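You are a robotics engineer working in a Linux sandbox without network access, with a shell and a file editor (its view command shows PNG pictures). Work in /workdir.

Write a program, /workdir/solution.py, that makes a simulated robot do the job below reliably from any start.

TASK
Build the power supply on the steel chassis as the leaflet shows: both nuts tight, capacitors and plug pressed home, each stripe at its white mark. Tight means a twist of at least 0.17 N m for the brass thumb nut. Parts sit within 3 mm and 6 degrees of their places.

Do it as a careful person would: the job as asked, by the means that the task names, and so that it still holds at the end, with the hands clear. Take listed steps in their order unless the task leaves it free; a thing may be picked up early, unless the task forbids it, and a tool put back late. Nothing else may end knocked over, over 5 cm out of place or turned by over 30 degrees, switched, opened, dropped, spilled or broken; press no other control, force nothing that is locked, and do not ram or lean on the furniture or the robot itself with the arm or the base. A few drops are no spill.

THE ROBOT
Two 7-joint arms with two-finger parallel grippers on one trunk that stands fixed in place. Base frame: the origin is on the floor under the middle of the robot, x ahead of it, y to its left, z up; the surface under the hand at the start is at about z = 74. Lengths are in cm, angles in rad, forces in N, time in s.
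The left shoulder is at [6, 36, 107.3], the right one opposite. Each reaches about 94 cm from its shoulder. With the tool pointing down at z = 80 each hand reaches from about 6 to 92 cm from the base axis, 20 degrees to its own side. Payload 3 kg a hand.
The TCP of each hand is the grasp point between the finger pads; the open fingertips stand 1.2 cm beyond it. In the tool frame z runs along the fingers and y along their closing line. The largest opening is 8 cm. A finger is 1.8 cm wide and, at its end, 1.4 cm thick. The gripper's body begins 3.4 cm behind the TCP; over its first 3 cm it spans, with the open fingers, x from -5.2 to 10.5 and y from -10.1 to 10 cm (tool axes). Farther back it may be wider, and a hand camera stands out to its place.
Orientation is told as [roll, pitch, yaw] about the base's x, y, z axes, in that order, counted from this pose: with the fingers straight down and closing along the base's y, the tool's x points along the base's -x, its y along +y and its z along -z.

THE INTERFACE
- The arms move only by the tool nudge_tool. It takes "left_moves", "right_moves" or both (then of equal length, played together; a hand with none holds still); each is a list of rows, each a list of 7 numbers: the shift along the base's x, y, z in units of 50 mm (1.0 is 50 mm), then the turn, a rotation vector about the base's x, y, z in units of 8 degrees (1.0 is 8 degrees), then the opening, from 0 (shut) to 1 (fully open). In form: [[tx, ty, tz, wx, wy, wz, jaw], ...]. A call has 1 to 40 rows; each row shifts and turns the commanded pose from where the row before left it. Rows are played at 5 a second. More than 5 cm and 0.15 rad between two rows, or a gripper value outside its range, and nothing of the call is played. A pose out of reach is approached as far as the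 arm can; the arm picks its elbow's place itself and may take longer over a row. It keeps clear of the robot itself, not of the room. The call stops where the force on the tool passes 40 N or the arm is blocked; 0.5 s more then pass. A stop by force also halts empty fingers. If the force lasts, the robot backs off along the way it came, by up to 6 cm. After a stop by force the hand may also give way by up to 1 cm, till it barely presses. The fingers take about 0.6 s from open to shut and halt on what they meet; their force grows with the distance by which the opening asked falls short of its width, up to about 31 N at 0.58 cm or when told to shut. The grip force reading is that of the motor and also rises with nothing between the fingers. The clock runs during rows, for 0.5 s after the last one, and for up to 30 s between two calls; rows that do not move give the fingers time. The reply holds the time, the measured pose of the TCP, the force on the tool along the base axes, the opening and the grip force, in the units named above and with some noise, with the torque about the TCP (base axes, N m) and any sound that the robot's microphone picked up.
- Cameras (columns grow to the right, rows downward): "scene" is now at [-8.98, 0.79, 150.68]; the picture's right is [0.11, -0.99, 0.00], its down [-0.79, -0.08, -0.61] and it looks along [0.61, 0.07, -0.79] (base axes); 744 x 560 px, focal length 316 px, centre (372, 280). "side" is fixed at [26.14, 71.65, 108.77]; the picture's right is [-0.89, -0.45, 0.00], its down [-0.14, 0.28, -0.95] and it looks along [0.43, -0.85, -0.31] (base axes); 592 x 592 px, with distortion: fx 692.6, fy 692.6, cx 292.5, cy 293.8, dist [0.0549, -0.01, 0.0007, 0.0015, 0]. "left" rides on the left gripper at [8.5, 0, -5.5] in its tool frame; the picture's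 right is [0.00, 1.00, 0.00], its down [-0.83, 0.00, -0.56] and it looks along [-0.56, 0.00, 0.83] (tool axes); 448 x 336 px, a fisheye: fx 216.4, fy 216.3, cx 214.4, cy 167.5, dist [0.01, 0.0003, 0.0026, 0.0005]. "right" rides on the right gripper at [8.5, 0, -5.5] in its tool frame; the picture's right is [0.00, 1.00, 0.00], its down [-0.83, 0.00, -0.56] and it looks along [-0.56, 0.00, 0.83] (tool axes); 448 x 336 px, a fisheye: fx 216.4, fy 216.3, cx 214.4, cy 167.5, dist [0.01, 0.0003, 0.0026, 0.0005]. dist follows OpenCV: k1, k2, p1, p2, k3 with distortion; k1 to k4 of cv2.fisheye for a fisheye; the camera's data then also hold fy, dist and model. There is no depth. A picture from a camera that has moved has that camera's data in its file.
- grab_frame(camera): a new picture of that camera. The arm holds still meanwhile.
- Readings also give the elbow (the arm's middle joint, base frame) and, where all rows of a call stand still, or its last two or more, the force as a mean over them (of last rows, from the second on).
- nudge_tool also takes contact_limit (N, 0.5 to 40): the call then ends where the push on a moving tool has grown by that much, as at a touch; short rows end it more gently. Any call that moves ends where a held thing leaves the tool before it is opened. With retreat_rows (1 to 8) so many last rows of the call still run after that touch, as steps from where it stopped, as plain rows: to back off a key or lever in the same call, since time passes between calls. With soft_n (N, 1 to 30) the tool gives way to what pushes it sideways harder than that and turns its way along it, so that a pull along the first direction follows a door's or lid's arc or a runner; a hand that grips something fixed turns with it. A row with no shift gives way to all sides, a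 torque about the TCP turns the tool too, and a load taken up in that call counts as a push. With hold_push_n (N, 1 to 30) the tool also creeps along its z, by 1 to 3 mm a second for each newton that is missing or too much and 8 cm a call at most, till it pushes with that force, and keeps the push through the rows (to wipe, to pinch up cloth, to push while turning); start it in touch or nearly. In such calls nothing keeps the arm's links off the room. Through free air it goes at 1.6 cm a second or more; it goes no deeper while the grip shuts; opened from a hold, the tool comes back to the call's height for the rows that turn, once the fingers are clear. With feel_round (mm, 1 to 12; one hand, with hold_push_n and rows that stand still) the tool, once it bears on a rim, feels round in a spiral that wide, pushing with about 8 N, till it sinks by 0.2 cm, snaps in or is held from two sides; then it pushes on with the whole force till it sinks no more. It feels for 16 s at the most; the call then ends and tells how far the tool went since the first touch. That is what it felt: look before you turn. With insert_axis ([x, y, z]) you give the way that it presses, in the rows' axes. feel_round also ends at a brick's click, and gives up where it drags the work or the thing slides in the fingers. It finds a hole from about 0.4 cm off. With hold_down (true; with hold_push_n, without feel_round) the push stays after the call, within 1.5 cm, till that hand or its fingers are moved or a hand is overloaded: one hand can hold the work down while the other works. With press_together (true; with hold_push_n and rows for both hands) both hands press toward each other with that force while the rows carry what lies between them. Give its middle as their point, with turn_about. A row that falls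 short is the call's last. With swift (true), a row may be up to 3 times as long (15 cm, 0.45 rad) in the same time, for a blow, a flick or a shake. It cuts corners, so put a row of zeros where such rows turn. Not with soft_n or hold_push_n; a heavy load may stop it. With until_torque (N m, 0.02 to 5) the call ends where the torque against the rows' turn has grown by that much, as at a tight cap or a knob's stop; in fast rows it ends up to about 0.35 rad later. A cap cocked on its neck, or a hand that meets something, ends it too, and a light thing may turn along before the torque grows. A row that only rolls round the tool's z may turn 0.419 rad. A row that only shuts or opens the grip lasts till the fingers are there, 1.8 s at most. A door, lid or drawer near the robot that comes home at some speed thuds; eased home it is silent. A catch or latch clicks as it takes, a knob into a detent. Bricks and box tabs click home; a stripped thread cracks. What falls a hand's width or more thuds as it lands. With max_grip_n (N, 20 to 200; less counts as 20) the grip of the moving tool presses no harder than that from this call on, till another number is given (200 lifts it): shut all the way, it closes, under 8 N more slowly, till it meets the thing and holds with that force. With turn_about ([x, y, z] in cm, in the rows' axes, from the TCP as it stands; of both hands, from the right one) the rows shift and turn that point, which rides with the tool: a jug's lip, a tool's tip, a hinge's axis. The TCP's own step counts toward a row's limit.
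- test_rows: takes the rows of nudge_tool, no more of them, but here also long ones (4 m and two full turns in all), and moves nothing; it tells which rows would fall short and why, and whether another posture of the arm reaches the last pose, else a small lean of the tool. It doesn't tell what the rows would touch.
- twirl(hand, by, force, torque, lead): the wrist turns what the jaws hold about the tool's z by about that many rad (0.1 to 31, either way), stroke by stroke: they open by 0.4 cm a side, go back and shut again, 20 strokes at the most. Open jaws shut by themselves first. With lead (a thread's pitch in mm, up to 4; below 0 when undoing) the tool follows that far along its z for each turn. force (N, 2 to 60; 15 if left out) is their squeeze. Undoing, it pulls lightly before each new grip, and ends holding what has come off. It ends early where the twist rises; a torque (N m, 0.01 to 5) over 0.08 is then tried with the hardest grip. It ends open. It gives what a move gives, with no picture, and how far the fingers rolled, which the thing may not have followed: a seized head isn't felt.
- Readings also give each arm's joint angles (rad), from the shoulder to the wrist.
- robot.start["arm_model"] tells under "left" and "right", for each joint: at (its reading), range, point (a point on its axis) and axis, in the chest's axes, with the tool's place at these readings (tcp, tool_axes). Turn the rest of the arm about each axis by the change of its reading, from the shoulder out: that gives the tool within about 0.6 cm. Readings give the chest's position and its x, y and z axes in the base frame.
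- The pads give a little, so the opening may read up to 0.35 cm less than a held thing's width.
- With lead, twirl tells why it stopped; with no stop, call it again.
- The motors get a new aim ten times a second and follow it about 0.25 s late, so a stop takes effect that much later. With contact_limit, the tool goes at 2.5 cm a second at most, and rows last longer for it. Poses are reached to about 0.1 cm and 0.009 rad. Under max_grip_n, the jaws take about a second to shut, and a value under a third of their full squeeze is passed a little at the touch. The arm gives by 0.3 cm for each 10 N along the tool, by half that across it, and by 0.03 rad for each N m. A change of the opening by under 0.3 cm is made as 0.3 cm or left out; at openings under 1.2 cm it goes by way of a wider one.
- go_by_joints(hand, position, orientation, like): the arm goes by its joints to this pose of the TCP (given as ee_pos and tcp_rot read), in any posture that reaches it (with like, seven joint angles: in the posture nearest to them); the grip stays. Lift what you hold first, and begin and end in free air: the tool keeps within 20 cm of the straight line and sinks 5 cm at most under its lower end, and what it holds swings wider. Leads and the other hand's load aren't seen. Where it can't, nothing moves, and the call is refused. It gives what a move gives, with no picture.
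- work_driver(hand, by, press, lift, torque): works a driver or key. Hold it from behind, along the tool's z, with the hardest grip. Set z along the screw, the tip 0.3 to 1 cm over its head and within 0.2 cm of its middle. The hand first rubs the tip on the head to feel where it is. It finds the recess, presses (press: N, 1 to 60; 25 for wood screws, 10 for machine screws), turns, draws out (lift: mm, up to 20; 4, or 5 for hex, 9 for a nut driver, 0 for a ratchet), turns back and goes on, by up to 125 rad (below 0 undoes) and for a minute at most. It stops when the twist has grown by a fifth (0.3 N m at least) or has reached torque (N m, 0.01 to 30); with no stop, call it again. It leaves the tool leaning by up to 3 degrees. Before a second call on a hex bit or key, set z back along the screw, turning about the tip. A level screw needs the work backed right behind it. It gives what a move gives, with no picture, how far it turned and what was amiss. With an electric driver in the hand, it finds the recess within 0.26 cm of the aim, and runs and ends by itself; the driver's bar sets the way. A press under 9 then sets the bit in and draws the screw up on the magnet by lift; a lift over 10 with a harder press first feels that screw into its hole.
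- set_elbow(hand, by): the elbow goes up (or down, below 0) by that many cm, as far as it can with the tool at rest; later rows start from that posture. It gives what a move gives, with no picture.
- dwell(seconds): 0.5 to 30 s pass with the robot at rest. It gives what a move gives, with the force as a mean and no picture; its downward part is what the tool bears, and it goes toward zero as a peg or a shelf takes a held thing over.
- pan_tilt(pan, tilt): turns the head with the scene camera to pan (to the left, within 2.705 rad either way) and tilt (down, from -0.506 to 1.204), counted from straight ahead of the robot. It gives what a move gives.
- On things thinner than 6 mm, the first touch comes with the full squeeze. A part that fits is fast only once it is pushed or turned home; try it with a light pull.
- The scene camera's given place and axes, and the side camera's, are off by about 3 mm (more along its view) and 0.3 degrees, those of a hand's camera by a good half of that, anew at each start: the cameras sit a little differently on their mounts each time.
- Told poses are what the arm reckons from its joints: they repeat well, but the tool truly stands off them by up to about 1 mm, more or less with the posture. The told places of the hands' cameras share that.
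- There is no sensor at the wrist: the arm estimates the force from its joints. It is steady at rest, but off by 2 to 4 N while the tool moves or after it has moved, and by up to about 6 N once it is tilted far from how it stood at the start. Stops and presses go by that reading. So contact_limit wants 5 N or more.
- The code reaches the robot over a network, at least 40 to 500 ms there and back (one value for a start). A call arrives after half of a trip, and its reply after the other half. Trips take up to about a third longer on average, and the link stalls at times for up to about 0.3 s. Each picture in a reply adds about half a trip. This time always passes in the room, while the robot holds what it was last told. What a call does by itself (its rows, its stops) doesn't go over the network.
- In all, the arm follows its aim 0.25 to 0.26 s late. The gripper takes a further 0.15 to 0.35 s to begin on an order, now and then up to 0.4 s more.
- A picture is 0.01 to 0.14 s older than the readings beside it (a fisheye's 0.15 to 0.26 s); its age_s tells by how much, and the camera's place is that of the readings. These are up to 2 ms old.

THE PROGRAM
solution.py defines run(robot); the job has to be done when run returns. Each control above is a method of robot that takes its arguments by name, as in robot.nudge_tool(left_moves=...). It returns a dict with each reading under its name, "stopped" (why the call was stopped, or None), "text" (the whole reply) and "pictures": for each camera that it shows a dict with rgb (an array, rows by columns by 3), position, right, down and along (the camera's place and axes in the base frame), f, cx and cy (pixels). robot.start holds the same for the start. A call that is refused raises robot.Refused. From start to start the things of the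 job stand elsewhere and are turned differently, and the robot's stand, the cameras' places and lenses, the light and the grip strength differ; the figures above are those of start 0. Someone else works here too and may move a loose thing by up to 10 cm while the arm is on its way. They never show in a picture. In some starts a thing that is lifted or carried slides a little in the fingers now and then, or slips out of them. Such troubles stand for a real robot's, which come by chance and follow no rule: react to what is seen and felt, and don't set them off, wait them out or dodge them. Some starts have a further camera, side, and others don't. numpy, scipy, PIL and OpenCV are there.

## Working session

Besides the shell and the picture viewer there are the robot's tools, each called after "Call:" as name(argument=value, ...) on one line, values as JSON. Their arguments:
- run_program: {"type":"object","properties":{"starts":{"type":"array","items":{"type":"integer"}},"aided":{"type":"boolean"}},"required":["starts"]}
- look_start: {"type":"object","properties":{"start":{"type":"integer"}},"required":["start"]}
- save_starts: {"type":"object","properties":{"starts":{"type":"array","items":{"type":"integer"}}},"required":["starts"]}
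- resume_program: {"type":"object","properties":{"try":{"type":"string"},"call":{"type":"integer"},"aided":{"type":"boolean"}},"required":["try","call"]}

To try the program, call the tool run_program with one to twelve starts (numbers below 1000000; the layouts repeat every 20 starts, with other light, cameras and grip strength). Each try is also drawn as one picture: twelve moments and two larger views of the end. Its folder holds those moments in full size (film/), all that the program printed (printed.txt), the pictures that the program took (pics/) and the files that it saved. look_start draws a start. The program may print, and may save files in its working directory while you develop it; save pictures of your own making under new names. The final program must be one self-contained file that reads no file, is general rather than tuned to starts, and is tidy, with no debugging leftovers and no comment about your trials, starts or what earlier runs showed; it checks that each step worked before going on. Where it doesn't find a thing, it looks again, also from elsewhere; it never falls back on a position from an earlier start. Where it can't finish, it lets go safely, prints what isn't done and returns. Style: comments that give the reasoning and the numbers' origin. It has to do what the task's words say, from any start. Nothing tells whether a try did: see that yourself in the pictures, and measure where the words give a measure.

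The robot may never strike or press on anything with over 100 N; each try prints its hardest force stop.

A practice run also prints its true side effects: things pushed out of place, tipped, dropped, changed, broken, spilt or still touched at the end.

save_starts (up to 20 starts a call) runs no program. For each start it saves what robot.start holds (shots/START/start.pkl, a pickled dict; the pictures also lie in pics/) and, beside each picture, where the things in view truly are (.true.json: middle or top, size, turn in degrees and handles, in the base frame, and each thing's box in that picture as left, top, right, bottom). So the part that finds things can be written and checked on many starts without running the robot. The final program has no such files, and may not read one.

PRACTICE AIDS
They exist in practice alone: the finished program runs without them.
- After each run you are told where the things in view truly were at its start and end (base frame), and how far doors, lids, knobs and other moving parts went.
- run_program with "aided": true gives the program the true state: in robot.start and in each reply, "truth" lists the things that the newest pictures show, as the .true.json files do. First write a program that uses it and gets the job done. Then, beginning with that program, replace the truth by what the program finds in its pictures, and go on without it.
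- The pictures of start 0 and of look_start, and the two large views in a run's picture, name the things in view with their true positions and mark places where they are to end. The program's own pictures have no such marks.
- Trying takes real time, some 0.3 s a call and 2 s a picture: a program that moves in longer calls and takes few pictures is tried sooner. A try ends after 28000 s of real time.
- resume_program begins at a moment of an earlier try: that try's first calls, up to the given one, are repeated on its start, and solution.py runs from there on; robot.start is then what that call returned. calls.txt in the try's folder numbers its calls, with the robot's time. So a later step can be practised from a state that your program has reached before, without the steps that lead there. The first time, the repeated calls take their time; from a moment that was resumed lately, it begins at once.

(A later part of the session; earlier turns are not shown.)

```bash
cd /workdir; cat src/60_bench.py src/70_planning.py
```

```text
# ---------------------------------------------------------------------------- the bench

class Thing:
    """One piece of the kit. Its pose is None while it is not known, its seat till it is fitted;
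    bound_for is where it was last being taken; failures are the moves with it that went wrong."""

    def __init__(self, kind):
        self.kind, self.failures = kind, []
        self.pressed = self.misfit = False
        self.pose = self.last_seen = self.bound_for = self.seat = None

    def peg(self):
        """A loose disc up in the air lies on a peg of the peg board: that peg and its share of board."""
        on_peg = self.kind in DISCS and abs(self.pose[2, 3] - PEG_TOP) < 0.55 and self.bound_for is None
        return [rod("board", 3.5, (-PEG_TOP, -1)), rod("peg", 1.2, (-1, 0))] if on_peg else []


CONVINCING, SURE = 0.55, 0.7    # true sightings mostly score over 0.8, look-alikes under 0.5


class Bench:
    """Where everything is."""

    def __init__(self):
        # In the order of the search: what is found no longer misleads the search for the rest.
        self.things = [Thing(kind) for kind in (
            CHASSIS, TRANSFORMER, CAPACITOR, CAPACITOR, PLUG, RUBBER_DISC, RUBBER_DISC,
            STEEL_DISC, BLOCK, SINK, NUT, NUT, RECTIFIER)]
        self.chassis, self.block = (self.of_kind(kind)[0] for kind in (CHASSIS, BLOCK))
        self.fixtures = np.zeros(MAP.shape[:2], np.float32)
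        self.mat = np.ones(MAP.shape[:2], bool)

    def of_kind(self, kind):
        return [thing for thing in self.things if thing.kind is kind]

    def known(self, but=None):
        return [thing for thing in self.things if thing.pose is not None and thing is not but]

    def lost(self):
        return [thing for thing in self.things if thing.pose is None]

    def loose(self):
        return [thing for thing in self.known() if thing.kind.grips and thing.seat is None]

    def note(self, thing, pose):
        """Take down a new pose, or None for a lost thing. What is on the chassis goes with it."""
        if thing is self.chassis and pose is not None:
            for part in self.things:
                if part.seat is not None:
                    part.pose = pose @ part.seat
                elif part in self.loose() and (abs((inv(thing.last_seen) @ part.pose)[:2, 3] - PLATE_MIDDLE) < PLATE_HALF).all():
                    part.pose = at_height(pose, 0) @ inv(at_height(thing.last_seen, 0)) @ part.pose
        thing.pose, thing.last_seen = pose, thing.pose if pose is None else pose

    def map_surroundings(self, views):
        """Find the mat, and the tall things by it: the leaflet and a neighbour's test rig."""
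        self.mat = biggest_patch(cv2.blur(from_above(views, "mat", 0), (9, 9)) > 0.9)
        if not self.mat.any():
            raise Setback("the mat was not found")
        front = MAP[self.mat][:, 0].min()
        # The rig begins with a blue supply, 10 cm high on a base; no part of the kit shows 50 cm2
        # of blue. Meters stand on its outer side, and a leaflet of their own behind them.
        blue = from_above(views, "blue", 1.5) * (MAP[..., 0] < front + 50)
        supply = MAP[biggest_patch(cv2.blur(blue, (7, 7)) > 0.5)]
        if len(supply) * CELL ** 2 > 50:
            outward = np.array([1, np.sign(supply[:, 1].mean())])
            x, y = np.moveaxis(MAP * outward - (supply * outward).min(0) + 0.5, -1, 0)
            self.fixtures = np.clip((x - 8) * LEAFLET_SLOPE, 12, 27) * (x > 0) * (y > 0)
        near_mat = spread_out(self.mat, 10 / CELL) > 0
        foot = find_leaflet(views, near_mat & (MAP[..., 0] > front + 15))
        if foot is None:
            raise Setback("the leaflet was not found")
        x, y = np.moveaxis((MAP - foot[:2, 3]) @ foot[:2, :2], -1, 0)
        sheet = np.clip(x * LEAFLET_SLOPE, 0, 27) * (abs(y) < LEAFLET_HALF_WIDTH + 0.7)
        self.fixtures = np.maximum(self.fixtures, sheet).astype(np.float32)
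        return foot

    def search(self, views, things, fallen=False, least=SURE):
        """Look for lost things in these views; a fallen one may lie any way, on other things."""
        views = [copy(view) for view in views]
        # Things are laid out on the mat and moved by up to 10 cm; the table ends just in front of it.
        allowed = (spread_out(self.mat, 12 / CELL) > 0) & (self.fixtures < 3)
        allowed &= MAP[..., 0] > MAP[self.mat][:, 0].min() - 5
        heights = self.heights()

        def take_out(thing):
            for view in views:
                view.hide(thing.kind.solids + thing.peg(), thing.pose)

        for thing in self.known():
            if thing not in (self.chassis, self.block):
                take_out(thing)
        for thing in things:
            kind, choices = thing.kind, [(thing.kind.rests, allowed)]
            if fallen:
                lying = [np.eye(4), *(rest for rest in kind.rests if tilt(rest) > 1), *kind.tumbles]
                choices += [([raised(rest, z) for rest in lying], allowed & (spread_out(abs(heights - z) < 0.5, 4) > 0))
                            for z in (0, PLATE_TOP, BOARD_TOP, 4, 5.2)]
            places = [place for rests, where in choices for place in likely_places(kind, rests, views, where, 6)]
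            places += [[pose] for pose in (thing.last_seen, thing.bound_for) if pose is not None]
            found = [identify(kind, guesses, views) for guesses in places]
            found = sorted(filter(None, found), key=lambda seen: -seen.score)
            if fallen and kind.grips:
                found = [leaning(seen, views) for seen in distinct(found)[:3] if seen.score > 0.5 * found[0].score]
            best = best_of(found)
            if best and best.score > least:
                self.note(thing, best.pose)
                take_out(thing)
            trace("search", thing, found)

    def map_peg_board(self):
        """Each disc that was found on its peg tells a square of the board, in line with the others."""
        discs = [thing for thing in self.known() if thing.peg()]
        for disc in discs:
            x, y = max((difference(other.pose, disc.pose)[:2] for other in discs), key=norm)
            pose = shift(*disc.pose[:2, 3], PEG_TOP) @ turn(z=np.arctan2(y, x))
            board, peg = disc.peg()
            stamp(self.fixtures, [board._replace(round=False), peg], pose)

    def heights(self, but=None):
        heights = self.fixtures.copy()
        for thing in self.known(but):
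            stamp(heights, thing.kind.solids, thing.pose)
        return heights

    def grounded(self, thing):
        """The thing's pose, at just the height of what it rests on if it is near that."""
        if thing in (self.chassis, self.block):
            return raised(thing.pose, -thing.pose[2, 3])
        points = apply(thing.pose, thing.kind.points)
        foot = thing.pose[2, 3] if tilt(thing.pose) < 0.1 else points[:, 2].min()    # pins go in holes
        gaps = self.heights(but=thing)[cells(points)] - foot
        gap = gaps[abs(gaps).argmin()]
        return raised(thing.pose, gap if abs(gap) < 0.6 else 0)

    def staged(self, view, thing, pose):
        """The view with the other things as its scenery, less the pixels where they hide this one."""
        own = view.faces_and_depth(thing.kind.solids, pose)[1]
        view, nearest = copy(view), np.full_like(own, 1e3)
        for number, other in enumerate(self.known(thing)):
            faces, depth = view.faces_and_depth(other.kind.solids, other.pose)
            view.scenery = np.where(depth < nearest, -faces - 100 * number, view.scenery)
            view.alike = np.where(depth < nearest, thing.kind.colour in other.kind.colours, view.alike)
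            nearest = np.minimum(nearest, depth)
        view.covered = spread_out((nearest < own - 0.4) & (own < 1e3), 2) > 0
        return view.within(~view.covered)

    def accept(self, thing, pose, convincing):
        self.note(thing, pose if convincing else None)
        if not convincing:
            raise Setback(f"the {thing.kind.name} is not where it was")
        return pose

    def measure_base(self, base, view, **options):
        """Bring the pose of the chassis or the block up to date; what stands on it has moved along."""
        for _ in range(3):
            guess = at_height(base.pose, 0)
            found = fit_print(base.kind, guess, self.staged(view, base, guess), **options)
            self.note(base, shift(*found.pose[:2, 3], 0) @ turn(z=heading(found.pose)))
            trace("base", base, found.pose, found.share, difference(found.pose, guess))
            if apart(found.pose, guess) < 0.3:
                break
        self.accept(base, base.pose, found.share > 0.4)
        return found

    def measure(self, part, views, guesses, rise=0.0, tip=0.0):
        """Bring the pose of a part up to date. If it is not there, it counts as lost."""
        kind, views = part.kind, [self.staged(view, part, guesses[0]) for view in views]
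        if kind.leans(guesses[0]):
            rise, tip = max(rise, 0.1), max(tip, 0.05)
        found = best_of(sighting(kind, guess, views, rise, tip) for guess in guesses)
        if kind.period == FULL_TURN or found.score < 0.8:      # a keyed part is tried every way round
            turned = identify(kind, guesses, views, rise)
            found = best_of([found, turned and sighting(kind, turned.pose, views, rise, tip)])
        pose = nearest_alike(kind, found.pose, guesses[0])
        gone = shown_share(views[-1], kind, pose) > 0.4 and overlap(kind, pose, views[-1:])[0] < 0.2
        trace("part", part, pose, found.overlap, overlap(kind, pose, views[-1:])[0], found.score, difference(pose, guesses[0]))
        return self.accept(part, pose, found.score > CONVINCING and not gone)


# ---------------------------------------------------------------------------- planning

@lru_cache(maxsize=None)
def hand_points(shut, opened):
    """Points on the fingers from one opening to the other, and on the rest of the hand."""
    return cloud(finger_solids(shut) + finger_solids(opened), 0.65), cloud(body_solids(), 1.3)


class Room:
    """How high the bench is everywhere, with a margin. A hand that is clear of that is also
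    clear all the way up, and all the way down to there."""

    def __init__(self, bench, but=None, margin=0.0):
        self.heights = bench.heights(but)
        # From 7 cm beside the mat on lie the neighbours' leads and cardboard, up to 1.3 cm high.
        litter = 1.3 * ~spread_out(bench.mat, 5 / CELL).any(0)
        self.for_body = spread_out(np.maximum(self.heights, litter), 3 + margin / CELL) + 0.25 + margin
        self.for_fingers = spread_out(self.heights, 1 + margin / CELL) + 0.12 + margin

    @staticmethod
    def depth(heights, points, poses):
        points = points @ poses[:, :3, :3].transpose(0, 2, 1) + poses[:, None, :3, 3]
        return (heights[cells(points)] - points[..., 2]).max(1)

    def lack(self, poses, shut, opened, load=None):
        """By how much the hand, with the points of its load, is too low at each of the poses."""
        poses = np.reshape(poses, (-1, 4, 4))
        fingers, body = hand_points(round(shut, 1), round(opened, 1))
        fingers = fingers if load is None else np.vstack([fingers, load])
        return np.maximum(self.depth(self.for_fingers, fingers, poses),
                          self.depth(self.for_body, body, poses))

    def free_spots(self, mat, count):
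        """The places on the mat that are farthest from everything, within easy reach."""
        free = cv2.distanceTransform((self.heights <= 0).astype(np.uint8), cv2.DIST_L2, 5) * CELL
        inland = cv2.distanceTransform(mat.astype(np.uint8), cv2.DIST_L2, 5) * CELL
        worth = np.minimum(free, 12) - 0.08 * norm(MAP - [48, -8], axis=-1) - 99 * (inland < 4)
        worth[free < 4] = -99     # the heat sink reaches 3.6 cm from its middle
        for _ in range(count):
            cell = np.unravel_index(worth.argmax(), worth.shape)
            if worth[cell] > -50:
                yield shift(*MAP[cell], 0)
            worth[norm(MAP - MAP[cell], axis=-1) < 9] = -99


def holds(kind, grips, pose, leans):
    """The ways to grip a part as it rests, with a level closing line: grip and tool pose."""
    for grip in grips:
        if grip.line and abs(pose[2, :3] @ grip.line) > 0.3:
            continue
        line, point = grip.heading(pose), apply(pose, grip.point)
        if grip.line == Z:      # on the part's ends, the fingertips have to stay above its pins
            point[2] = apply(pose, kind.pins)[:, 2].max() + 1.3
        yaws = (heading(pose) + np.arange(0, FULL_TURN - 0.01, 0.5 / max(grip.width, 2)) if line is None
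                else line + grip.askew + np.array([-0.5, 0.5]) * np.pi)
        for yaw, lean in product(yaws, leans):
            yield grip, placed(attitude(yaw, lean * DEG), point)


def allowed_drop(kind):
    """The fingertips may reach below a flat part, which then sinks the last bit by itself."""
    return 0.7 if kind in DISCS else 0.4 if kind is RECTIFIER else 0


def lean_and_roll(pose):
    return np.arctan2(pose[2, 0], -pose[2, 2]), np.arcsin(np.clip(pose[2, 1], -1, 1))


def strain(hand, room, poses):
    """How awkward the arm stands at the poses, which it passes in turn; inf where it cannot."""
    chain, cost = hand.chain, 0.0
    joints, last = chain.rest, chain.tool
    for pose in poses:
        joints, last = chain.follow(joints, chain.line(last, pose, 8, 0.3)), pose
        if joints is None:
            return np.inf
        to_stop = np.minimum(joints - chain.limits[:, 0], chain.limits[:, 1] - joints)
        to_stop[3] = min(to_stop[3], joints[3] - 0.6)      # a straight elbow cannot feel or steer
        to_stop[4:] -= 0.15                                # the wrist's angles are less well foreseen
        wrist = chain.forward(joints)[1][5]
        shell = wrist + 7.5 * np.array([[0, 0, -1], [1, 0, 0], [0.7, 0, -0.7], [0, -0.7, -0.7]])
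        if to_stop.min() < 0.07 or (room.for_body[cells(shell)] > shell[:, 2]).any():
            return np.inf
        cost += (0.2 / (to_stop + 0.03)).sum() + (norm((wrist - chain.points[0])[:2]) / 65) ** 4
    return cost


# pick and place are poses of the tool; goal is that of the part.
Move = namedtuple("Move", "cost hand grip gap pick place goal")

LEANS = range(-35, 56, 5)     # farther, camera or socket would touch the table
RELEASE_GAP = 0.35


def carries(room, kind, grips, pose, goals, leans):
    """Every grip by which a part can go from its pose to one of the goals."""
    moves, drop = [], allowed_drop(kind)
    for grip, pick in holds(kind, grips, pose, leans):
        lean, roll = lean_and_roll((goals @ inv(grip.squeezed(pick, pose))).transpose(1, 2, 0))
        some = (abs(roll) < 0.3) & (-39 * DEG < lean) & (lean < 56 * DEG)
        if not some.any():
            continue
        # The fingers come down with a good gap to the part if that costs no height.
        lift, gap = min((max(room.lack(pick, grip.width, grip.span() + 2 * gap)[0], 0) - 0.1 * gap, gap)
                        for gap in (0.8, 0.35))
        pick = raised(pick, lift + 0.1 * gap)
        held = grip.squeezed(pick, pose)
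        enough = min(0.42, 0.5 * norm(np.subtract(grip.high, grip.low)))
        if grip.bite(held) < enough:
            continue
        places = goals[some] @ inv(held)
        lacks = np.maximum(room.lack(places, grip.width, grip.width + 2 * RELEASE_GAP) - drop, 0)
        for goal, place, lack, end_lean in zip(goals[some], places, lacks, lean[some]):
            higher = inv(place) @ raised(place, lack)
            bite = grip.bite(inv(higher) @ held)
            if bite >= enough:
                cost = 3 * (0.9 - bite) + lift + lack - gap + grip.makeshift + 2 * abs(grip.askew)
                cost += 0.8 * abs(lean_and_roll(pick)[0]) + 1.2 * abs(end_lean)
                moves.append(Move(cost, None, grip, gap, pick @ higher, place @ higher, goal))
    return moves


def failed_before(part, hand, move):
    """How much speaks against a move because it is like those that went wrong."""
    def alike(a, b):
        return apart(a, b) < 2 and norm(difference(a, b)[3:]) < 0.5

    return sum((1 + (hand is failed.hand)) * (0.25 + alike(move.pick, failed.pick) + 0.5 * alike(move.place, failed.place))
               for failed in part.failures if apart(move.pick, failed.pick) < 4)


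def best_move(hands, room, moves, part, seat):
    """The move and hand that do best when the arm's posture is counted in, or None."""
    def rough_cost(hand, move):
        """The wrist's turn and the reach, which are quick to tell. A nut is run down in strokes
        of half a turn, for which the wrist best starts wound back by half of that."""
        ends, wound = (move.pick, move.place), 1.5 * (seat.way == "screw")
        twist = [hand.chain.coordinates(end)[3] - hand.chain.middle_yaw(end) - wound for end in ends]
        reach = [norm(end[:2, 3] - hand.chain.points[0, :2]) for end in ends]
        cost = 0.08 * np.square(twist).sum() + (max(reach) / 75) ** 4 + 0.5 * hand.parked
        return move.cost + cost + failed_before(part, hand, move)

    def within_reach(hand):
        """The roughly best moves that the hand can make; the farther down, the more are skipped."""
        ranked = sorted(moves, key=partial(rough_cost, hand))
        for rank in np.unique(np.geomspace(8, 7 + len(moves), 40).round()) - 8 if moves else ():
            move = ranked[int(rank)]
            cost = strain(hand, room, [raised(move.pick, 5), move.pick, raised(move.place, 5), move.place])
            if cost < np.inf:
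                yield move._replace(cost=rough_cost(hand, move) + cost / 2, hand=hand)

    return min((move for hand in hands for move in islice(within_reach(hand), 4)),
               key=lambda move: move.cost, default=None)


# Where a part is to go: its pose on a base (None for the table), how far above that it first
# meets a stud or the holes, and how it gets from there into place.
Seat = namedtuple("Seat", "base pose entry way")


def ways_round(pose, period):
    return np.array([pose @ turn(z=yaw) for yaw in np.arange(0, FULL_TURN - 0.01, period or np.pi / 12)])


class Planner:
    """Chooses the next move that brings a part nearer to its seat on the chassis."""

    def __init__(self, bench, hands, part, seat):
        self.bench, self.hands, self.part, self.kind, self.seat = bench, hands, part, part.kind, seat
        self.room = Room(bench, but=part)

    def best(self, pose, seats, leans, makeshift=False):
        """The best move to any of the seats, each given with its poses; and that seat."""
        grips = self.kind.upturned_grips if tilt(pose) > 2.3 else self.kind.grips
        found, grips = [], [grip for grip in grips if makeshift or not grip.makeshift]
        for seat, goals in seats:
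            moves = carries(self.room, self.kind, grips, pose, goals, leans)
            found.append((best_move(self.hands, self.room, moves, self.part, seat), seat))
        return min((pair for pair in found if pair[0]), key=lambda pair: pair[0].cost, default=None)

    def on_table(self, rests, spots):
        return [(Seat(None, None, 0, "lay"), ways_round(spot, 0) @ rest)
                for spot in self.room.free_spots(self.bench.mat, spots) for rest in rests]

    def stands(self):
        """Where the part can stand upright; one with pins only in the block's holes."""
        if self.kind not in (CAPACITOR, PLUG):
            return self.on_table([np.eye(4)], 3)
        block = self.bench.block
        rests, period = ((PLUG_REST,), FULL_TURN) if self.kind is PLUG else (CAPACITOR_RESTS, 0)
        rests = [shift(0, y, BLOCK_TOP) for y in rests]
        return [(Seat(block, rest, 0.7, "stand"), ways_round(block.pose @ rest, period)) for rest in rests
                if self.room.heights[cells((block.pose @ rest)[:3, 3])] < BLOCK_TOP + 1]

    def forward(self, pose):
        """A move to the seat; for a part that is not upright, one that rights it by a quarter turn."""
        if tilt(pose) < 0.3:
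            goals = ways_round(self.seat.base.pose @ self.seat.pose, self.kind.period)
            lean = tilt(pose) / DEG
            return self.best(pose, [(self.seat, goals)], (0, lean, -lean) if self.kind.leans(pose) else (0,))
        if tilt(pose) < 1.8:
            return self.best(pose, self.stands(), LEANS)
        sides = [[rest for rest in rests if 1.3 < tilt(rest) < 1.8] for rests in (self.kind.rests, self.kind.tumbles)]
        return self.best(pose, self.on_table(sides[0] or sides[1], 3), LEANS)

    def overturn(self, pose):
        """A part that cannot be righted from one side gets onto the other by way of its top."""
        tops = [rest for rest in self.kind.tumbles if tilt(rest) > 3 and 1.3 < tilt(pose) < 1.8]
        return self.best(pose, self.on_table(tops, 3), LEANS)

    def sideways(self, pose, then):
        """A move to a free spot, and a heading there, from which then() finds a move."""
        rest = resting(self.kind.solids, pose)
        if self.kind.leans(pose):
            rest = max([np.eye(4), *self.kind.rests, *self.kind.tumbles], key=lambda rest: rest[2, :3] @ pose[2, :3])
        for seat, goals in self.on_table([rest], 6) if tilt(rest) > 0.3 else self.stands():
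            onward = [(then(goal), goal) for goal in goals[::2]]
            onward = sorted((plan[0].cost, number, goal) for number, (plan, goal) in enumerate(onward) if plan)
            for count in (3, len(onward)) if onward else ():
                goals = np.array([goal for *_, goal in onward[:count]])
                plan = self.best(pose, [(seat, goals)], LEANS[1::2], makeshift=True)
                if plan:
                    return plan
        return None

    def next_move(self, pose):
        plan = self.forward(pose)
        if plan and failed_before(self.part, plan[0].hand, plan[0]) < 4:
            return plan
        plan = self.sideways(pose, self.forward) or plan
        if plan or any(rest[2, :3] @ pose[2, :3] > 0.9 for rest in self.kind.rests):
            return plan
        return self.overturn(pose) or self.sideways(pose, self.overturn)


def steps(chassis):
    """The leaflet's steps 2 to 9: what goes where on the chassis."""
    def on_stud(stud, z, way="thread"):
        return Seat(chassis, shift(*stud[:2], z), stud[2] - z, way)

    def on_board(y):
        return Seat(chassis, shift(0, y, BOARD_TOP), 0.7, "press")

    return [(RUBBER_DISC, on_stud(LONG_STUD, PLATE_TOP)), (TRANSFORMER, on_stud(LONG_STUD, 1.9)),
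            (RUBBER_DISC, on_stud(LONG_STUD, 4.9)), (STEEL_DISC, on_stud(LONG_STUD, 5.2)),
            (SINK, on_stud(SHORT_STUD, PLATE_TOP)), (RECTIFIER, on_stud(SHORT_STUD, 1.8)),
            # The low nut goes first: the palm that turns it sweeps over the long stud.
            (NUT, on_stud(SHORT_STUD, 2.7, "screw")), (NUT, on_stud(LONG_STUD, 5.5, "screw")),
            *((CAPACITOR, on_board(y)) for y in CAPACITOR_SEATS), (PLUG, on_board(PLUG_SEAT))]
```

```bash
cd /workdir; cat src/80_job.py
```

```text
# ---------------------------------------------------------------------------- the job

# A point in the tool's axes that the camera sees from 13 cm, only 15 degrees off the vertical,
# so that a doubt about its height hardly matters, and clear of anything that the fingers hold.
SIGHT = 5.1, 0, 7.1
TIGHT = 0.17    # N m, as the task asks


class Job:
    def __init__(self, robot):
        self.robot, self.bench = robot, Bench()
        self.hands = self.left, self.right = Hand(robot, "left"), Hand(robot, "right")
        self.setbacks, self.block_oriented = 0, False

    # ---- getting about

    def cross(self, hand, target):
        """Up, across, and down to the target or as near above it as is well clear of everything.
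        Tells whether the hand got over the target."""
        room = Room(self.bench, but=hand.part, margin=1.2)
        load = apply(hand.held, hand.part.kind.points) if hand.part else None

        def clear_height(end):
            way = hand.chain.line(at_height(hand.pose, 0), at_height(end, 0), 1, 0.1)
            return room.lack(way, *sorted((hand.jaw, hand.opening)), load).max()

        def go(*targets):
            if hand.move(*targets, stride=2.5 if hand.part else 3.5):
                raise Mishap("the hand met something on its way")

        for _ in range(3):
            start, height = hand.pose, clear_height(target)
            up, over = (at_height(pose, max(pose[2, 3], height)) for pose in (start, target))
            go(up, up, over)
            if not hand.raise_elbow() and (hand.is_at(over) or hand.is_at(start)):
                break
        arrived, height = hand.is_at(over), max(clear_height(hand.pose), target[2, 3])
        if height < hand.pose[2, 3] - 1:
            go(at_height(hand.pose, height))
        return arrived

    def park(self, hand, unwind=False):
        if not hand.parked:
            spot = placed(DOWN, [31, 60 if hand is self.left else -60, 25])
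            if not self.cross(hand, spot) or unwind or abs(hand.chain.joints[2]) > 0.7:
                trace("UNWIND", hand, hand.chain.joints)
                hand.unwind(spot)
            hand.parked = True

    def travel(self, hand, target):
        """Only one hand is over the mat at a time."""
        self.park(self.right if hand is self.left else self.left)
        hand.parked = False
        return self.cross(hand, target)

    def come_down_to(self, hand, target):
        if not self.travel(hand, target):
            raise OutOfReach()
        hand.approach(target)

    # ---- looking

    def look_at(self, hand, point, yaw):
        tool = attitude(yaw)
        tool = placed(tool, point - apply(tool, SIGHT))
        if not self.travel(hand, tool) and apart(hand.pose, tool) > 7:
            raise OutOfReach()
        return hand.look()

    def overlook(self, x, y, z=20):
        """A picture from high up, by the hand of that side."""
        hand = self.left if y > 2 else self.right
        hand.jaw = FULL_OPENING
        self.travel(hand, placed(DOWN, [x, y, z]))
        return hand.look()

    def survey(self):
        """Map the bench and find every part. From 20 cm up a picture shows 25 cm each way well."""
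        views = [self.overlook(x, y) for x, y in ((55, -28), (55, -7), (37, -7), (37, -28),
                                                  (37, 32), (37, 12), (55, 32), (55, 12))]
        foot = self.bench.map_surroundings(views)
        if foot[0, 3] > 68:
            views += [self.overlook(foot[0, 3] - 5, y) for y in (20, 3)]
        self.bench.search(views, [self.bench.chassis])
        self.find_lost([self.bench.chassis])
        for hand in self.hands:
            table = hand.table
            self.calibrate(hand)
            for view in views:
                if view.side == hand.side:
                    view.camera = raised(view.tool, table - hand.table) @ hand.mount
        self.bench.search(views, self.bench.lost())
        self.bench.map_peg_board()
        return True

    def find_lost(self, things):
        """Look again, first where the things were last seen, then all over; each time from new places."""
        def missing():
            return [thing for thing in things if thing.pose is None]

        places = [np.clip(thing.last_seen[:2, 3], [34, -36], [66, 40])
                  for thing in missing() if thing.last_seen is not None]
        ring = self.setbacks + np.arange(3) * FULL_TURN / 3
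        rounds = [np.c_[x + 3 + 6 * np.cos(ring), y + 6 * np.sin(ring)] for x, y in places]
        rounds += [[(x, y + 3 * np.cos(ring[0])) for x in (35, 50, 65)] for y in (-32, -16, 0, 18, 36)]
        views = []
        for places in rounds:
            if missing():
                views += [self.overlook(x, y, 16) for x, y in places]
                self.bench.search(views, missing(), fallen=True, least=CONVINCING if places is rounds[-1] else SURE)
        if missing():
            raise Setback(f"the {missing()[0].kind.name} was not found")

    def calibrate(self, hand):
        """Find how the camera sits on the hand, and the table's height, by views of the board."""
        chassis, shots = self.bench.chassis, []
        hand.jaw = FULL_OPENING
        for yaw, lean in (110, 0), (45, 15), (45, -25), (-10, 0), (-100, 0):
            yaw = hand.chain.middle_yaw(chassis.pose) + yaw * DEG * (1 if hand is self.left else -1)
            pose = placed(attitude(yaw, lean * DEG), apply(chassis.pose, [0, 0, 10]))
            if strain(hand, Room(self.bench), [pose]) < np.inf:
                self.travel(hand, pose)
                view = hand.look()
                shots.append((view, self.bench.measure_base(chassis, view, rise=1, tip=0.02)))

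        def misses(steps):
            mount, place = stepped(hand.mount, steps[:6]), stepped(chassis.pose, steps[6:])
            # The told mount is good to about 3 mm and 0.2 degrees, and the board is level.
            rows = [steps[:3] / 0.3, steps[3:6] / 0.003, steps[9:11] / 0.001]
            for view, found in shots:
                doubt = inv(found.information + 1e-3 * np.eye(6)) + np.diag([0.02] * 3 + [0.001] * 3) ** 2
                miss = difference(view.tool @ mount @ inv(view.camera) @ found.pose, place)
                rows.append(np.linalg.cholesky(inv(doubt)).T @ miss)
            return np.concatenate(rows)

        solution = least_squares(misses, np.zeros(12), loss="soft_l1", f_scale=2)
        pose = stepped(chassis.pose, solution.x[6:] * [1, 1, 1, 0, 0, 1])
        hand.mount = stepped(hand.mount, solution.x[:6])
        hand.table += pose[2, 3]
        trace("cal", hand, solution.x[:6], pose[2, 3], solution.cost, len(shots))
        hand.read(hand.reply)
        self.bench.note(chassis, at_height(pose, 0))

    def locate(self, hand, seat, yaw):
        """Measure the seat's base in the posture in which the hand is to work on it."""
        point = seat.pose[:3, 3] if seat.base is self.bench.block else (0, 0, BOARD_TOP)
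        view = self.look_at(hand, apply(seat.base.pose, point), yaw)
        if hand.part:
            self.check_hold(hand, view)
        self.bench.measure_base(seat.base, view)

    def orient_block(self):
        """From afar the block looks much the same both ways round."""
        block = self.bench.block
        hand = self.left if block.pose[1, 3] > 2 else self.right
        hand.jaw = FULL_OPENING
        views = [self.look_at(hand, apply(block.pose, [0, y, BLOCK_TOP]), 0) for y in (-4, 4)]
        views = [self.bench.staged(view, block, block.pose) for view in views]
        fits = [[fit_print(BLOCK, at_height(pose, 0), view) for view in views] for pose in ways_round(block.pose, np.pi)]
        trace("block", *[np.array([f.share, f.gain]) for both in fits for f in both])
        block.pose = max(fits, key=lambda both: sum(found.gain for found in both))[0].pose
        self.block_oriented = True

    # ---- picking up

    def pick(self, part, move):
        """Grip the part as planned, after a look from above and one from close by."""
        def unmoved(pose):
            change = difference(pose, planned)
            if norm(change[:2]) > 0.8 or norm(change[3:]) > 0.2:
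                raise Setback(f"the {kind.name} has moved")
            return pose

        hand, grip, planned, kind = move.hand, move.grip, part.pose, part.kind
        hold = inv(planned) @ move.pick
        hand.jaw = min(grip.span() + 2 * move.gap, FULL_OPENING)
        views = [self.look_at(hand, apply(planned, kind.middle), yaw_of(move.pick))]
        pose = unmoved(self.bench.measure(part, views, [planned]))
        self.come_down_to(hand, raised(pose @ hold, 3))
        views.append(hand.look())
        pose = unmoved(self.bench.measure(part, views, [pose], rise=0.02))
        hand.approach(raised(pose @ hold, 0.5))
        hand.settle(pose @ hold, 0.07)
        # For a thin part on a bare top the fingertips have to go right down to that top.
        deeper = 0.4 if grip.bite(inv(hold)) < 0.3 else 0
        if hand.lower((pose @ hold)[2, 3] - deeper) > 0.3 + deeper:
            raise Mishap(f"the fingers do not get down by the {kind.name}")
        hand.set_jaws(0)
        trace("shut", hand, difference(hand.pose, pose @ hold))
        if not grip.width - 0.5 < hand.opening < grip.span() + 0.2:
            self.bench.note(part, None)
            raise Setback(f"the fingers missed the {kind.name}")
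        hand.part, hand.held = part, grip.squeezed(hand.pose, pose)
        hand.as_gripped = self.bench.staged(hand.look(), part, pose), hand.held
        trace("grip", part, part.pose)
        hand.move(raised(hand.pose, 1.5), stride=0.4)

    def check_hold(self, hand, view):
        """Follow the part if it slides in the fingers. Tells whether it has since the last look."""
        (first_view, held), view = hand.as_gripped, self.bench.staged(view, hand.part, hand.part.pose)
        if (view.covered | first_view.covered).sum() > 0.4 * view.outline(hand.part.kind.solids, hand.part.pose).sum():
            return False
        slide, found, unmoved = track_slide(hand.part.kind.solids, held, first_view, view)
        if found > unmoved + 0.08:
            held = slide @ held
        change = difference(held, hand.held)
        trace("SLID" if found > unmoved + 0.08 else "hold", hand.part, hand.pose @ held, found, unmoved, *[change][:int(change.any())])
        if found < 0.35:    # in another light over half of the edges are still found
            raise Setback(f"the {hand.part.kind.name} has turned in the fingers")
        hand.held = held
        hand.read(hand.reply)
        return norm(change[:3]) > 0.1

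    # ---- putting down

    def aim(self, hand, grip, goal, entry):
        """Bring the part to just above where it meets its seat. Gives the tool's pose at the seat."""
        room = Room(self.bench, but=hand.part, margin=-0.25)
        for attempt in range(3):
            seated = goal @ inv(hand.held)
            lack = room.lack(seated, grip.width, grip.width)[0] - allowed_drop(hand.part.kind)
            if lack > 0:
                trace("lack", lack)
                raise Setback(f"there is no room to set the {hand.part.kind.name} down as it is held")
            if attempt:
                hand.approach(raised(seated, entry + 0.5))
            else:
                self.come_down_to(hand, raised(seated, entry + 0.7))
            if not self.check_hold(hand, hand.look()):
                break
        hand.approach(raised(seated, entry + 0.25))
        hand.settle(seated)
        return seated

    def feel_in(self, hand, seated, width, push):
        """Feel for the way in. A part that sinks far from the aim has only slipped off the stud."""
        hand.feel(width, push)
        trace("felt", hand, inv(hand.pose[:3, :3]) @ difference(hand.pose, seated)[:3])
        return apart(hand.pose, seated) < 0.45

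    def lay(self, hand, seated, entry):
        hand.lower(seated[2, 3] - 0.4)
        return True

    def stand(self, hand, seated, entry):
        if hand.lower(seated[2, 3] - 0.1) > 0.4:
            self.feel_in(hand, seated, 3, 6)
        return hand.pose[2, 3] < seated[2, 3] + 0.4

    def thread(self, hand, seated, entry):
        tip = seated[2, 3] + entry
        if hand.lower(tip - 0.45) > 0.2 and not self.feel_in(hand, seated, 3, 6):
            return False
        if hand.pose[2, 3] > tip - 0.25:
            return False
        hand.lower(seated[2, 3] + 0.05, stride=0.22)
        return True

    def screw(self, hand, seated, entry):
        """Start the nut by a turn and a half."""
        tip = seated[2, 3] + entry
        if hand.lower(tip - 0.5) > 0.35 and not self.feel_in(hand, seated, 3, 8):
            return False
        trace("nut on", hand, hand.pose[2, 3] - tip)
        hand.part = None
        hand.twirl(3 * np.pi)
        return True

    def press(self, hand, seated, entry):
        """Start the pins in their holes; the pads would slide down the part from about 25 N on.
        A part that has reached the board is not lifted again, for the chassis might come along."""
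        if hand.lower(seated[2, 3] + 0.2) > entry + 0.3:
            return False
        trace("pins on", hand, hand.pose[2, 3] - seated[2, 3])
        self.feel_in(hand, seated, 2, 18)
        return True

    def let_go(self, hand):
        hand.part = None
        if hand.jaw == 0:
            hand.set_jaws(hand.opening + 2 * RELEASE_GAP + 0.2)     # the pads spring back by 0.2
        hand.move(raised(hand.pose, 3), stride=0.5)

    def inspect(self, hand, part, seat, guesses, yaw):
        """Measure how the part has come to lie, from close by and from above."""
        views = [hand.look(), self.look_at(hand, apply(part.pose, part.kind.middle), yaw)]
        if seat.base is self.bench.chassis:
            self.locate(hand, seat, yaw)
        self.bench.measure(part, views, guesses, rise=0.1, tip=0.03 * (seat.way == "press"))

    def carry(self, part, move, seat):
        hand, goal = move.hand, move.goal
        trace("move", part, move, seat)
        if seat.base:
            on_base = inv(seat.base.pose) @ goal
            hand.jaw = FULL_OPENING
            self.locate(hand, seat, yaw_of(move.place))
        self.pick(part, move)
        part.bound_for = goal
        for attempt in range(3):
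            if seat.base:
                if attempt:
                    self.locate(hand, seat, yaw_of(move.place))
                goal = seat.base.pose @ on_base
            seated = self.aim(hand, move.grip, goal, seat.entry)
            if getattr(self, seat.way)(hand, seated, seat.entry):
                break
            trace("AGAIN", hand)
            hand.move(at_height(hand.pose, seated[2, 3] + seat.entry + 1), stride=0.4)
        else:
            raise Setback(f"the {part.kind.name} does not go in")
        trace("down", hand, inv(hand.pose[:3, :3]) @ difference(hand.pose, seated)[:3])
        guesses = [shift(*difference(hand.pose, seated)[:2], 0) @ goal, part.pose]
        self.let_go(hand)
        self.inspect(hand, part, seat, guesses, yaw_of(seated))

    # ---- making fast

    def reach_for(self, part, seat, height, opening):
        """Bring a hand to just above this height over the seat. Gives the hand, and its pose there."""
        def there(tool):
            return placed(tool, apply(seat.base.pose @ seat.pose, [0, 0, height]))

        room, poses = Room(self.bench, but=part), ways_round(there(DOWN), 0)
        moves = [Move(max(lack, -1), None, None, 0, pose, pose, None)
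                 for pose, lack in zip(poses, room.lack(poses, opening, opening)) if lack < 0.2]
        move = best_move(self.hands, room, moves, part, seat)
        if not move:
            raise Setback(f"there is no room to work on the {part.kind.name}")
        part.failures.append(move)      # should this have to be done again, then another way
        move.hand.jaw = opening
        self.locate(move.hand, seat, yaw_of(move.pick))
        self.come_down_to(move.hand, raised(there(move.pick), 1))
        return move.hand, there(move.pick)

    def tighten(self, nut, seat):
        """A new grip, right on the stud's axis, keeps the turning from dragging the chassis."""
        height = nut.pose[2, 3] - seat.pose[2, 3] + nut.kind.grips[0].point[2] + 0.1
        hand, pose = self.reach_for(nut, seat, height, 3.6)
        hand.settle(pose)
        hand.lower(pose[2, 3])
        for _ in range(4):
            if hand.twirl(31):
                break
        trace("twirl", hand, hand.pose[2, 3] - pose[2, 3])
        twist = hand.wring()
        self.let_go(hand)
        self.inspect(hand, nut, seat, [seat.base.pose @ seat.pose, nut.pose], yaw_of(pose))
        if twist < TIGHT + 0.03 or nut.pose[2, 3] > seat.pose[2, 3] + 0.25:
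            raise Setback("the nut is not tight yet")

    def press_home(self, part, seat):
        """Press with the shut fingertips, harder than the stiffest fit of 25 N needs."""
        hand, home = self.reach_for(part, seat, part.kind.points[:, 2].max() + 1.2, 0)
        hand.lower(home[2, 3] - 0.3)
        trace("top", hand, hand.pose[2, 3] - home[2, 3])
        if hand.pose[2, 3] < home[2, 3] + seat.entry + 0.1:
            hand.move(raised(home, -1.1), stride=0.045, contact_limit=30)   # slowly, lest it slam home
        trace("top", hand, hand.pose[2, 3] - home[2, 3])
        proud = hand.pose[2, 3] - home[2, 3]
        hand.move(raised(home, 3), stride=0.5)
        if proud > 0.2:     # pins that have not snapped in hold it up by over 0.4 cm
            part.misfit = proud > 0.5 and part.pressed
            part.pressed = True
            self.bench.note(part, None)
            raise Setback(f"the {part.kind.name} is not home yet")

    # ---- the steps

    def advance(self, part, seat):
        """One move that brings the part nearer to its seat. Tells whether there was room for one."""
        if seat.way == "press" and tilt(part.pose) > 0.3 and not self.block_oriented:
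            self.orient_block()
        part.pose = self.bench.grounded(part)
        plan = Planner(self.bench, self.hands, part, seat).next_move(part.pose)
        if plan:
            part.failures.append(plan[0])
            self.carry(part, *plan)
            part.failures.pop()
            part.misfit = part.pressed = False
        return bool(plan)

    def stand_up(self, part, seat):
        """Makes a move toward having the part upright; tells when no more can be done about that."""
        return tilt(part.pose) < 0.3 or not self.advance(part, seat)

    def install(self, kind, seat):
        """Does the next thing toward having a part of this kind on the seat; tells when it is."""
        goal = seat.base.pose @ seat.pose
        part = min((thing for thing in self.bench.loose() if thing.kind is kind),
                   key=lambda thing: (tilt(thing.pose) > 0.3, apart(thing.pose, goal)))
        miss = inv(goal) @ part.pose
        askew = max(abs(wrap(heading(miss), kind.period)) if kind.period else 0, tilt(miss))
        if norm(miss[:3, 3]) < 1.5: trace("seated?", miss[:3, 3], askew / DEG)
        # What is yet to be made fast stands higher, and its thread or its pins will still align it.
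        make_fast = {"screw": self.tighten, "press": self.press_home}.get(seat.way)
        allowed = (0.6, 0.3 + seat.entry, 20 * DEG) if make_fast else (0.3, 0.3, 5 * DEG)
        if part.misfit or np.greater((norm(miss[:2, 3]), abs(miss[2, 3]), askew), allowed).any():
            if not self.advance(part, seat):
                self.bench.note(part, None)
                raise Setback(f"there is no room to grip the {kind.name}")
            return False
        if make_fast:
            make_fast(part, seat)
        part.seat, part.pose = seat.pose, seat.base.pose @ seat.pose
        return True

    def withdraw(self):
        for hand in self.hands:
            self.park(hand)
        return True

    # ---- setbacks

    def put_back(self, hand):
        """Set the held part down where it came from; a disc, which might miss its peg, on the mat."""
        view, held = hand.as_gripped
        goal = view.tool @ held
        if hand.part.kind in DISCS:
            spots = Room(self.bench, but=hand.part).free_spots(self.bench.mat, 1)
            goal = placed(goal, next(spots, goal)[:3, 3])
        hand.move(raised(hand.pose, 1.5), stride=0.4)
        self.come_down_to(hand, raised(goal @ inv(hand.held), 2))
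        hand.lower(hand.pose[2, 3] - 2.3)

    def recover(self, setback):
        """Hands empty and up. What was held, or may have been moved, has to be found anew."""
        self.setbacks, self.block_oriented = self.setbacks + 1, False
        for hand in (hand for hand in self.hands if not hand.parked):
            hand.rest(1)
            doubtful = [thing for thing in self.bench.loose() if thing is hand.part
                        or isinstance(setback, Mishap) and apart(thing.pose, hand.pose) < 15]
            if hand.part and hand.opening > EMPTY:
                with suppress(Setback):
                    self.put_back(hand)
            self.let_go(hand)
            for thing in doubtful:
                self.bench.note(thing, None)
            if isinstance(setback, OutOfReach):
                with suppress(Setback, self.robot.Refused):
                    self.park(hand, unwind=True)

    def persist(self, step, needed=()):
        """Repeat a step till it tells that it is done. The needed things are first found, if lost."""
        allowed = self.setbacks + 7
        for _ in range(20):
            try:
                self.find_lost(needed)
                if step():
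                    return True
            # A fit to a picture that shows nothing like the thing can also break down.
            except (Setback, self.robot.Refused, ValueError, IndexError, cv2.error) as setback:
                print(f"Setback: {setback}.")
                self.recover(setback)
                if self.setbacks > allowed:
                    break
        return False

    def build(self):
        todo, things = steps(self.bench.chassis), self.bench.things
        going = self.persist(self.survey)
        while todo and going:
            kind, seat = todo[0]
            if seat.way == "press":
                # Righting a part takes room, of which there is most before the board is filled.
                for part in sorted(self.bench.loose(), key=lambda thing: thing.pose[0, 3]):
                    self.persist(partial(self.stand_up, part, seat), things)
            going = skip(11 - len(todo)) or self.persist(partial(self.install, kind, seat), things)
            if going:
                todo.pop(0)
        self.persist(self.withdraw)
        print("Not fitted: " + ", ".join(kind.name for kind, _ in todo) if todo else "The power supply is built.")


def run(robot):
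    Job(robot).build()
```

```bash
cd /workdir; cat dev/mk.sh dev/hooks.py dev/tr.py dev/o.sh dev/sum.py dev/drop.py; ls -la runs/020_start77 runs/020_start66; df -h /workdir | tail -1
```

```text
#!/bin/bash
# mk.sh "SKIP tuple" : development build
cd /workdir; (cat src/*.py dev/hooks.py dev/tr.py; echo "SKIP = ${1:-()}"; [ -n "$2" ] && cat $2) > solution.py; python3 -c "exec(open('solution.py').read())"

# ---- dev hooks
import pickle, time, builtins
_out = None
def print(*a):
    global _out
    _out = _out or open('out.txt', 'w')
    builtins.print(*a, file=_out, flush=True)
np.set_printoptions(precision=3, suppress=True, linewidth=220)
PLAIN = ('stops so far', 'stopped', 'time', 'left_', 'right_', 'chest', 'head pan', 'left joints allow', 'right joints allow')
class Spy:
    def __init__(s, robot):
        s._r = robot; s.start = robot.start; s.Refused = robot.Refused; s.n = 0; s.truth = {}; s.log = []; s.last = robot.start; s.pics = 0
        s.note(robot.start); s.log.append(('start', {}, robot.start))
    def note(s, r):
        for t in r.get('truth', []) or []:
            s.truth.setdefault(t['name'], [])
            s.truth[t['name']] = [u for u in s.truth[t['name']] if norm(np.subtract(u['centre'], t['centre'])) > 1] + [t]
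        if 'truth' in r: s.fresh = r['truth']
    def __getattr__(s, name):
        f = getattr(s._r, name)
        def call(**k):
            r = f(**k); s.n += 1; s.note(r); s.log.append((name, k, r))
            if 'left_ee_pos' in r: s.last = r
            if name == 'grab_frame': s.pics += 1
            extra = [l for l in r['text'].split('\n') if l.strip() and not l.startswith(PLAIN)]
            if (extra or r['stopped']) and name not in ('grab_frame', 'set_elbow'): print(f'   [{s.n} {name} t={r.get("time")}]', (r['stopped'] or '').split('): ')[-1].split('; the comm')[0].replace('the force on the tool changed by as much as was asked', 'touch')[:100], '|', ' / '.join(extra)[:420])
            return r
        return call
    def save(s): pickle.dump(s.log, open('log.pk', 'wb'))
def show(h, tag=''):
    print(f'{tag:14s} #{h.robot.n} t={h.reply["time"]} {h.side[0]} p', h.pose[:3, 3].round(2), 'F', h.force, 'M', h.reply[h.side + '_moment'], 'w', h.opening, 'g', h.reply[h.side + '_grasp_force'])
# ---- dev trace
KN = {'steel chassis': CHASSIS, 'capacitor block': BLOCK, 'rubber disc': RUBBER_DISC, 'steel disc': STEEL_DISC, 'ring transformer': TRANSFORMER, 'finned heat sink': SINK, 'square rectifier': RECTIFIER, 'brass thumb nut': NUT, 'blue capacitor': CAPACITOR, 'orange terminal plug': PLUG}
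def fmt(a):
    if isinstance(a, Hand): return f'{a.side[0]} p{fmt(a.pose[:3, 3])} F{a.force} w{a.opening}'
    if isinstance(a, np.ndarray) and a.ndim == 1: return '[' + ' '.join(f'{x:.2f}'.replace('0.', '.', 1 if abs(x) < 1 else 0) for x in a) + ']'
    if isinstance(a, (float, np.floating)): return f'{a:.2f}'
    return str(a)
def vs(kind, pose):
    c = apply(pose, np.mean(bounds(kind.solids), 0) if kind is not CHASSIS else [-8, 0, 3.1]) + [0, 0, 74]
    T = [t for t in getattr(SPY, 'fresh', []) if KN.get(t['name']) is kind]
    if not T: return fmt(c - [0, 0, 74])
    t = min(T, key=lambda t: norm(t['centre'] - c)); return fmt(c - [0, 0, 74]) + ' err' + fmt(c - t['centre']) + (f' y{t["yaw"]:.0f}' if kind.period else '') + (f' t{t["tilt"]}' if t['tilt'] > 1 else '')
def trace(tag, *a):
    if tag == 'search':
        f = sorted(filter(None, a[1]), key=lambda s: -s.score)
        a = [a[0].kind.name, *([vs(f[0].kind, f[0].pose), 'tilt', round(tilt(f[0].pose) / DEG), np.array([s.score for s in f[:4]])] if f else [])]
    elif tag == 'move':
        p, m, s = a; pl = m.place
        a = ['=====', p.kind.name, m.hand.side, s.way, 'grip', [*p.kind.grips, m.grip].index(m.grip), 'gap', m.gap, 'bite', m.grip.bite(inv(pl) @ m.goal), 'cost', m.cost, m.hand.chain.coordinates(m.pick), m.hand.chain.coordinates(pl)]
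    elif tag == 'cal':
        CAL[a[0].side] = a[0].mount, a[0].table; pickle.dump(CAL, open('cal.pk', 'wb')); a = [a[0].side, *a[1:]]
    elif a and isinstance(a[0], Thing): a = [a[0].kind.name[:6], vs(a[0].kind, a[1]), *a[2:]]
    print(f'#{SPY.n}', tag, *map(fmt, a))
CAL = {}
def skip(n): return n in SKIP
_run = run
def run(robot):
    global SPY
    SPY = Spy(robot)
    try: _run(SPY)
    except BaseException:
        import traceback; print(traceback.format_exc()); raise
    finally: SPY.save(); print('END', SPY.n, SPY.pics, SPY.last['time'], time.process_time())
#!/bin/bash
# o.sh RUN_startK from to : trace lines of calls from..to
awk -v a=${2:-0} -v b=${3:-99999} '{ if (match($0,/^#[0-9]+/)) n=substr($0,2,RLENGTH-1)+0; else if (match($0,/^   \[[0-9]+/)) n=substr($0,5,RLENGTH-4)+0; if (n>=a && n<=b) print }' /workdir/runs/$1/out.txt | sed 's/-\.00/0/g; s/\([[ ]\)\.00/\10/g; s/nudge_tool //; s/ | $//; s/tool went since the first touch/went/' | cut -c1-${W:-170}
import sys,re,glob
for d in sys.argv[1:]:
  for f in sorted(glob.glob(f'runs/{d}*/out.txt')):
    o=[]
    for l in open(f):
        w=l.split()
        if not w: continue
        if w[0][0]=='#': n=w[0]
        if '=====' in l:
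            m=re.search(r'===== (\w{3}).* (left|right) (\w+) grip (\d+)',l); o.append(m[1]+(':'+m[3] if m[3] in('lay','stand') else ''))
        elif l.startswith('Setback'): o.append(f'<{n} {l[9:].strip().replace("the ","")[:42]}>')
        elif any(k in l for k in('AGAIN','UNWIND','DROP','GIVEUP')): o.append(f'<{n} {w[1]}>')
        elif 'SLID' in l and l.rstrip().endswith(']'): o.append(f'<{n} slid {re.search(r"err(\[.*?\])",l)[1] if "err" in l else ""}>')
        elif 'passed its limit' in l: o.append(f'<{w[0]} FORCE {re.search(r"at (\d+) N",l)[1]}>')
        elif 'leant' in l or 'blocked' in l: o.append(f'<{w[0]} LEANT>')
        elif re.search('heard: (?!snap)',l): o.append(f'<{w[0]} {l.split("heard: ")[1][:8].strip()}>')
        elif ' wring ' in l:
            t=[float(x) for x in re.search(r'\[(.*)\]',l)[1].split()]; o.append('w%.2f'%max(sum(t[i:i+3])/3 for i in range(len(t)-2)))
        elif ' felt ' in l and o[-1] not in('cap','plu'): o.append('(f)')
        elif l.startswith(('END','Not','The','Trace')): o.append(l.strip()[:22].replace('The power supply is bu','BUILT'))
    print(f[5:-8],' '.join(o)[:int(__import__('os').environ.get('N',900))])
# dev: let each part fall once
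_play = Hand.play; RNG = np.random.default_rng(); DROPPED = set()
def play(self, poses, **options):
    if self.part and id(self.part) not in DROPPED and self.part.kind.name[:3] in DROP and not options and apart(poses[-1], self.pose) > 5:
        DROPPED.add(id(self.part)); far = apart(poses[-1], self.pose) * RNG.uniform(0.1, 1)
        k = min(next(i for i, p in enumerate(poses) if apart(p, self.pose) >= far), 37)
        way = [self.pose, *poses[:k + 1], *poses[k + 1:k + 2], poses[min(k + 1, len(poses) - 1)]]
        rows = [[*(difference(b, a) / self.ROW_UNITS).round(5).tolist(), (self.opening + 0.7) / 8 * (i >= k - 1)] for i, (a, b) in enumerate(zip(way, way[1:]))]
        self.read(self.robot.nudge_tool(**{f"{self.side}_moves": rows})); print(f'#{SPY.n} DROP', self.part.kind.name)
        return _play(self, [self.pose] * 4)
    return _play(self, poses, **options)
Hand.play = play
_persist = Job.persist
def persist(self, step, needed=()):
    ok = _persist(self, step, needed)
    if not ok and getattr(step, 'func', None) == self.install:
        bad = self.bench.lost() or [t for t in self.bench.loose() if t.kind is step.args[0]][:1]
        print('GIVEUP', [t.kind.name for t in bad])
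        if self.bench.chassis in bad or step.args[0] in (RUBBER_DISC, TRANSFORMER, SINK): return False
        for t in bad: self.bench.things.remove(t)
        return True
    return ok
Job.persist = persist
DROP = 'rub tra ste hea rec thu cap plu'
runs/020_start66:
total 36380
drwxr-xr-x  2 agent agent     4096 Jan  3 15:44 .
drwxr-xr-x 56 agent agent     4096 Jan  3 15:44 ..
-rw-r--r--  1 agent agent      510 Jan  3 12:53 cal.pk
-rw-r--r--  1 agent agent     6445 Jan  1  1970 calls.txt
-rw-r--r--  1 agent agent  1407974 Jan  1  1970 film.png
-rw-r--r--  1 agent agent 35702208 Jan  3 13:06 log.pk
-rw-r--r--  1 agent agent     7137 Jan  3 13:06 out.txt
-rw-r--r--  1 agent agent        0 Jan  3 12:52 printed.txt
-rw-r--r--  1 agent agent   109652 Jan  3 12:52 solution.py

runs/020_start77:
total 1632
drwxr-xr-x  2 agent agent    4096 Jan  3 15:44 .
drwxr-xr-x 56 agent agent    4096 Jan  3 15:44 ..
-rw-r--r--  1 agent agent     510 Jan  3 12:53 cal.pk
-rw-r--r--  1 agent agent   59047 Jan  1  1970 calls.txt
-rw-r--r--  1 agent agent 1419447 Jan  1  1970 film.png
-rw-r--r--  1 agent agent   65329 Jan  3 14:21 out.txt
-rw-r--r--  1 agent agent       0 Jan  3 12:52 printed.txt
-rw-r--r--  1 agent agent  109652 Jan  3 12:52 solution.py
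/dev/vda        252G  2.0G   80G   3% /
```

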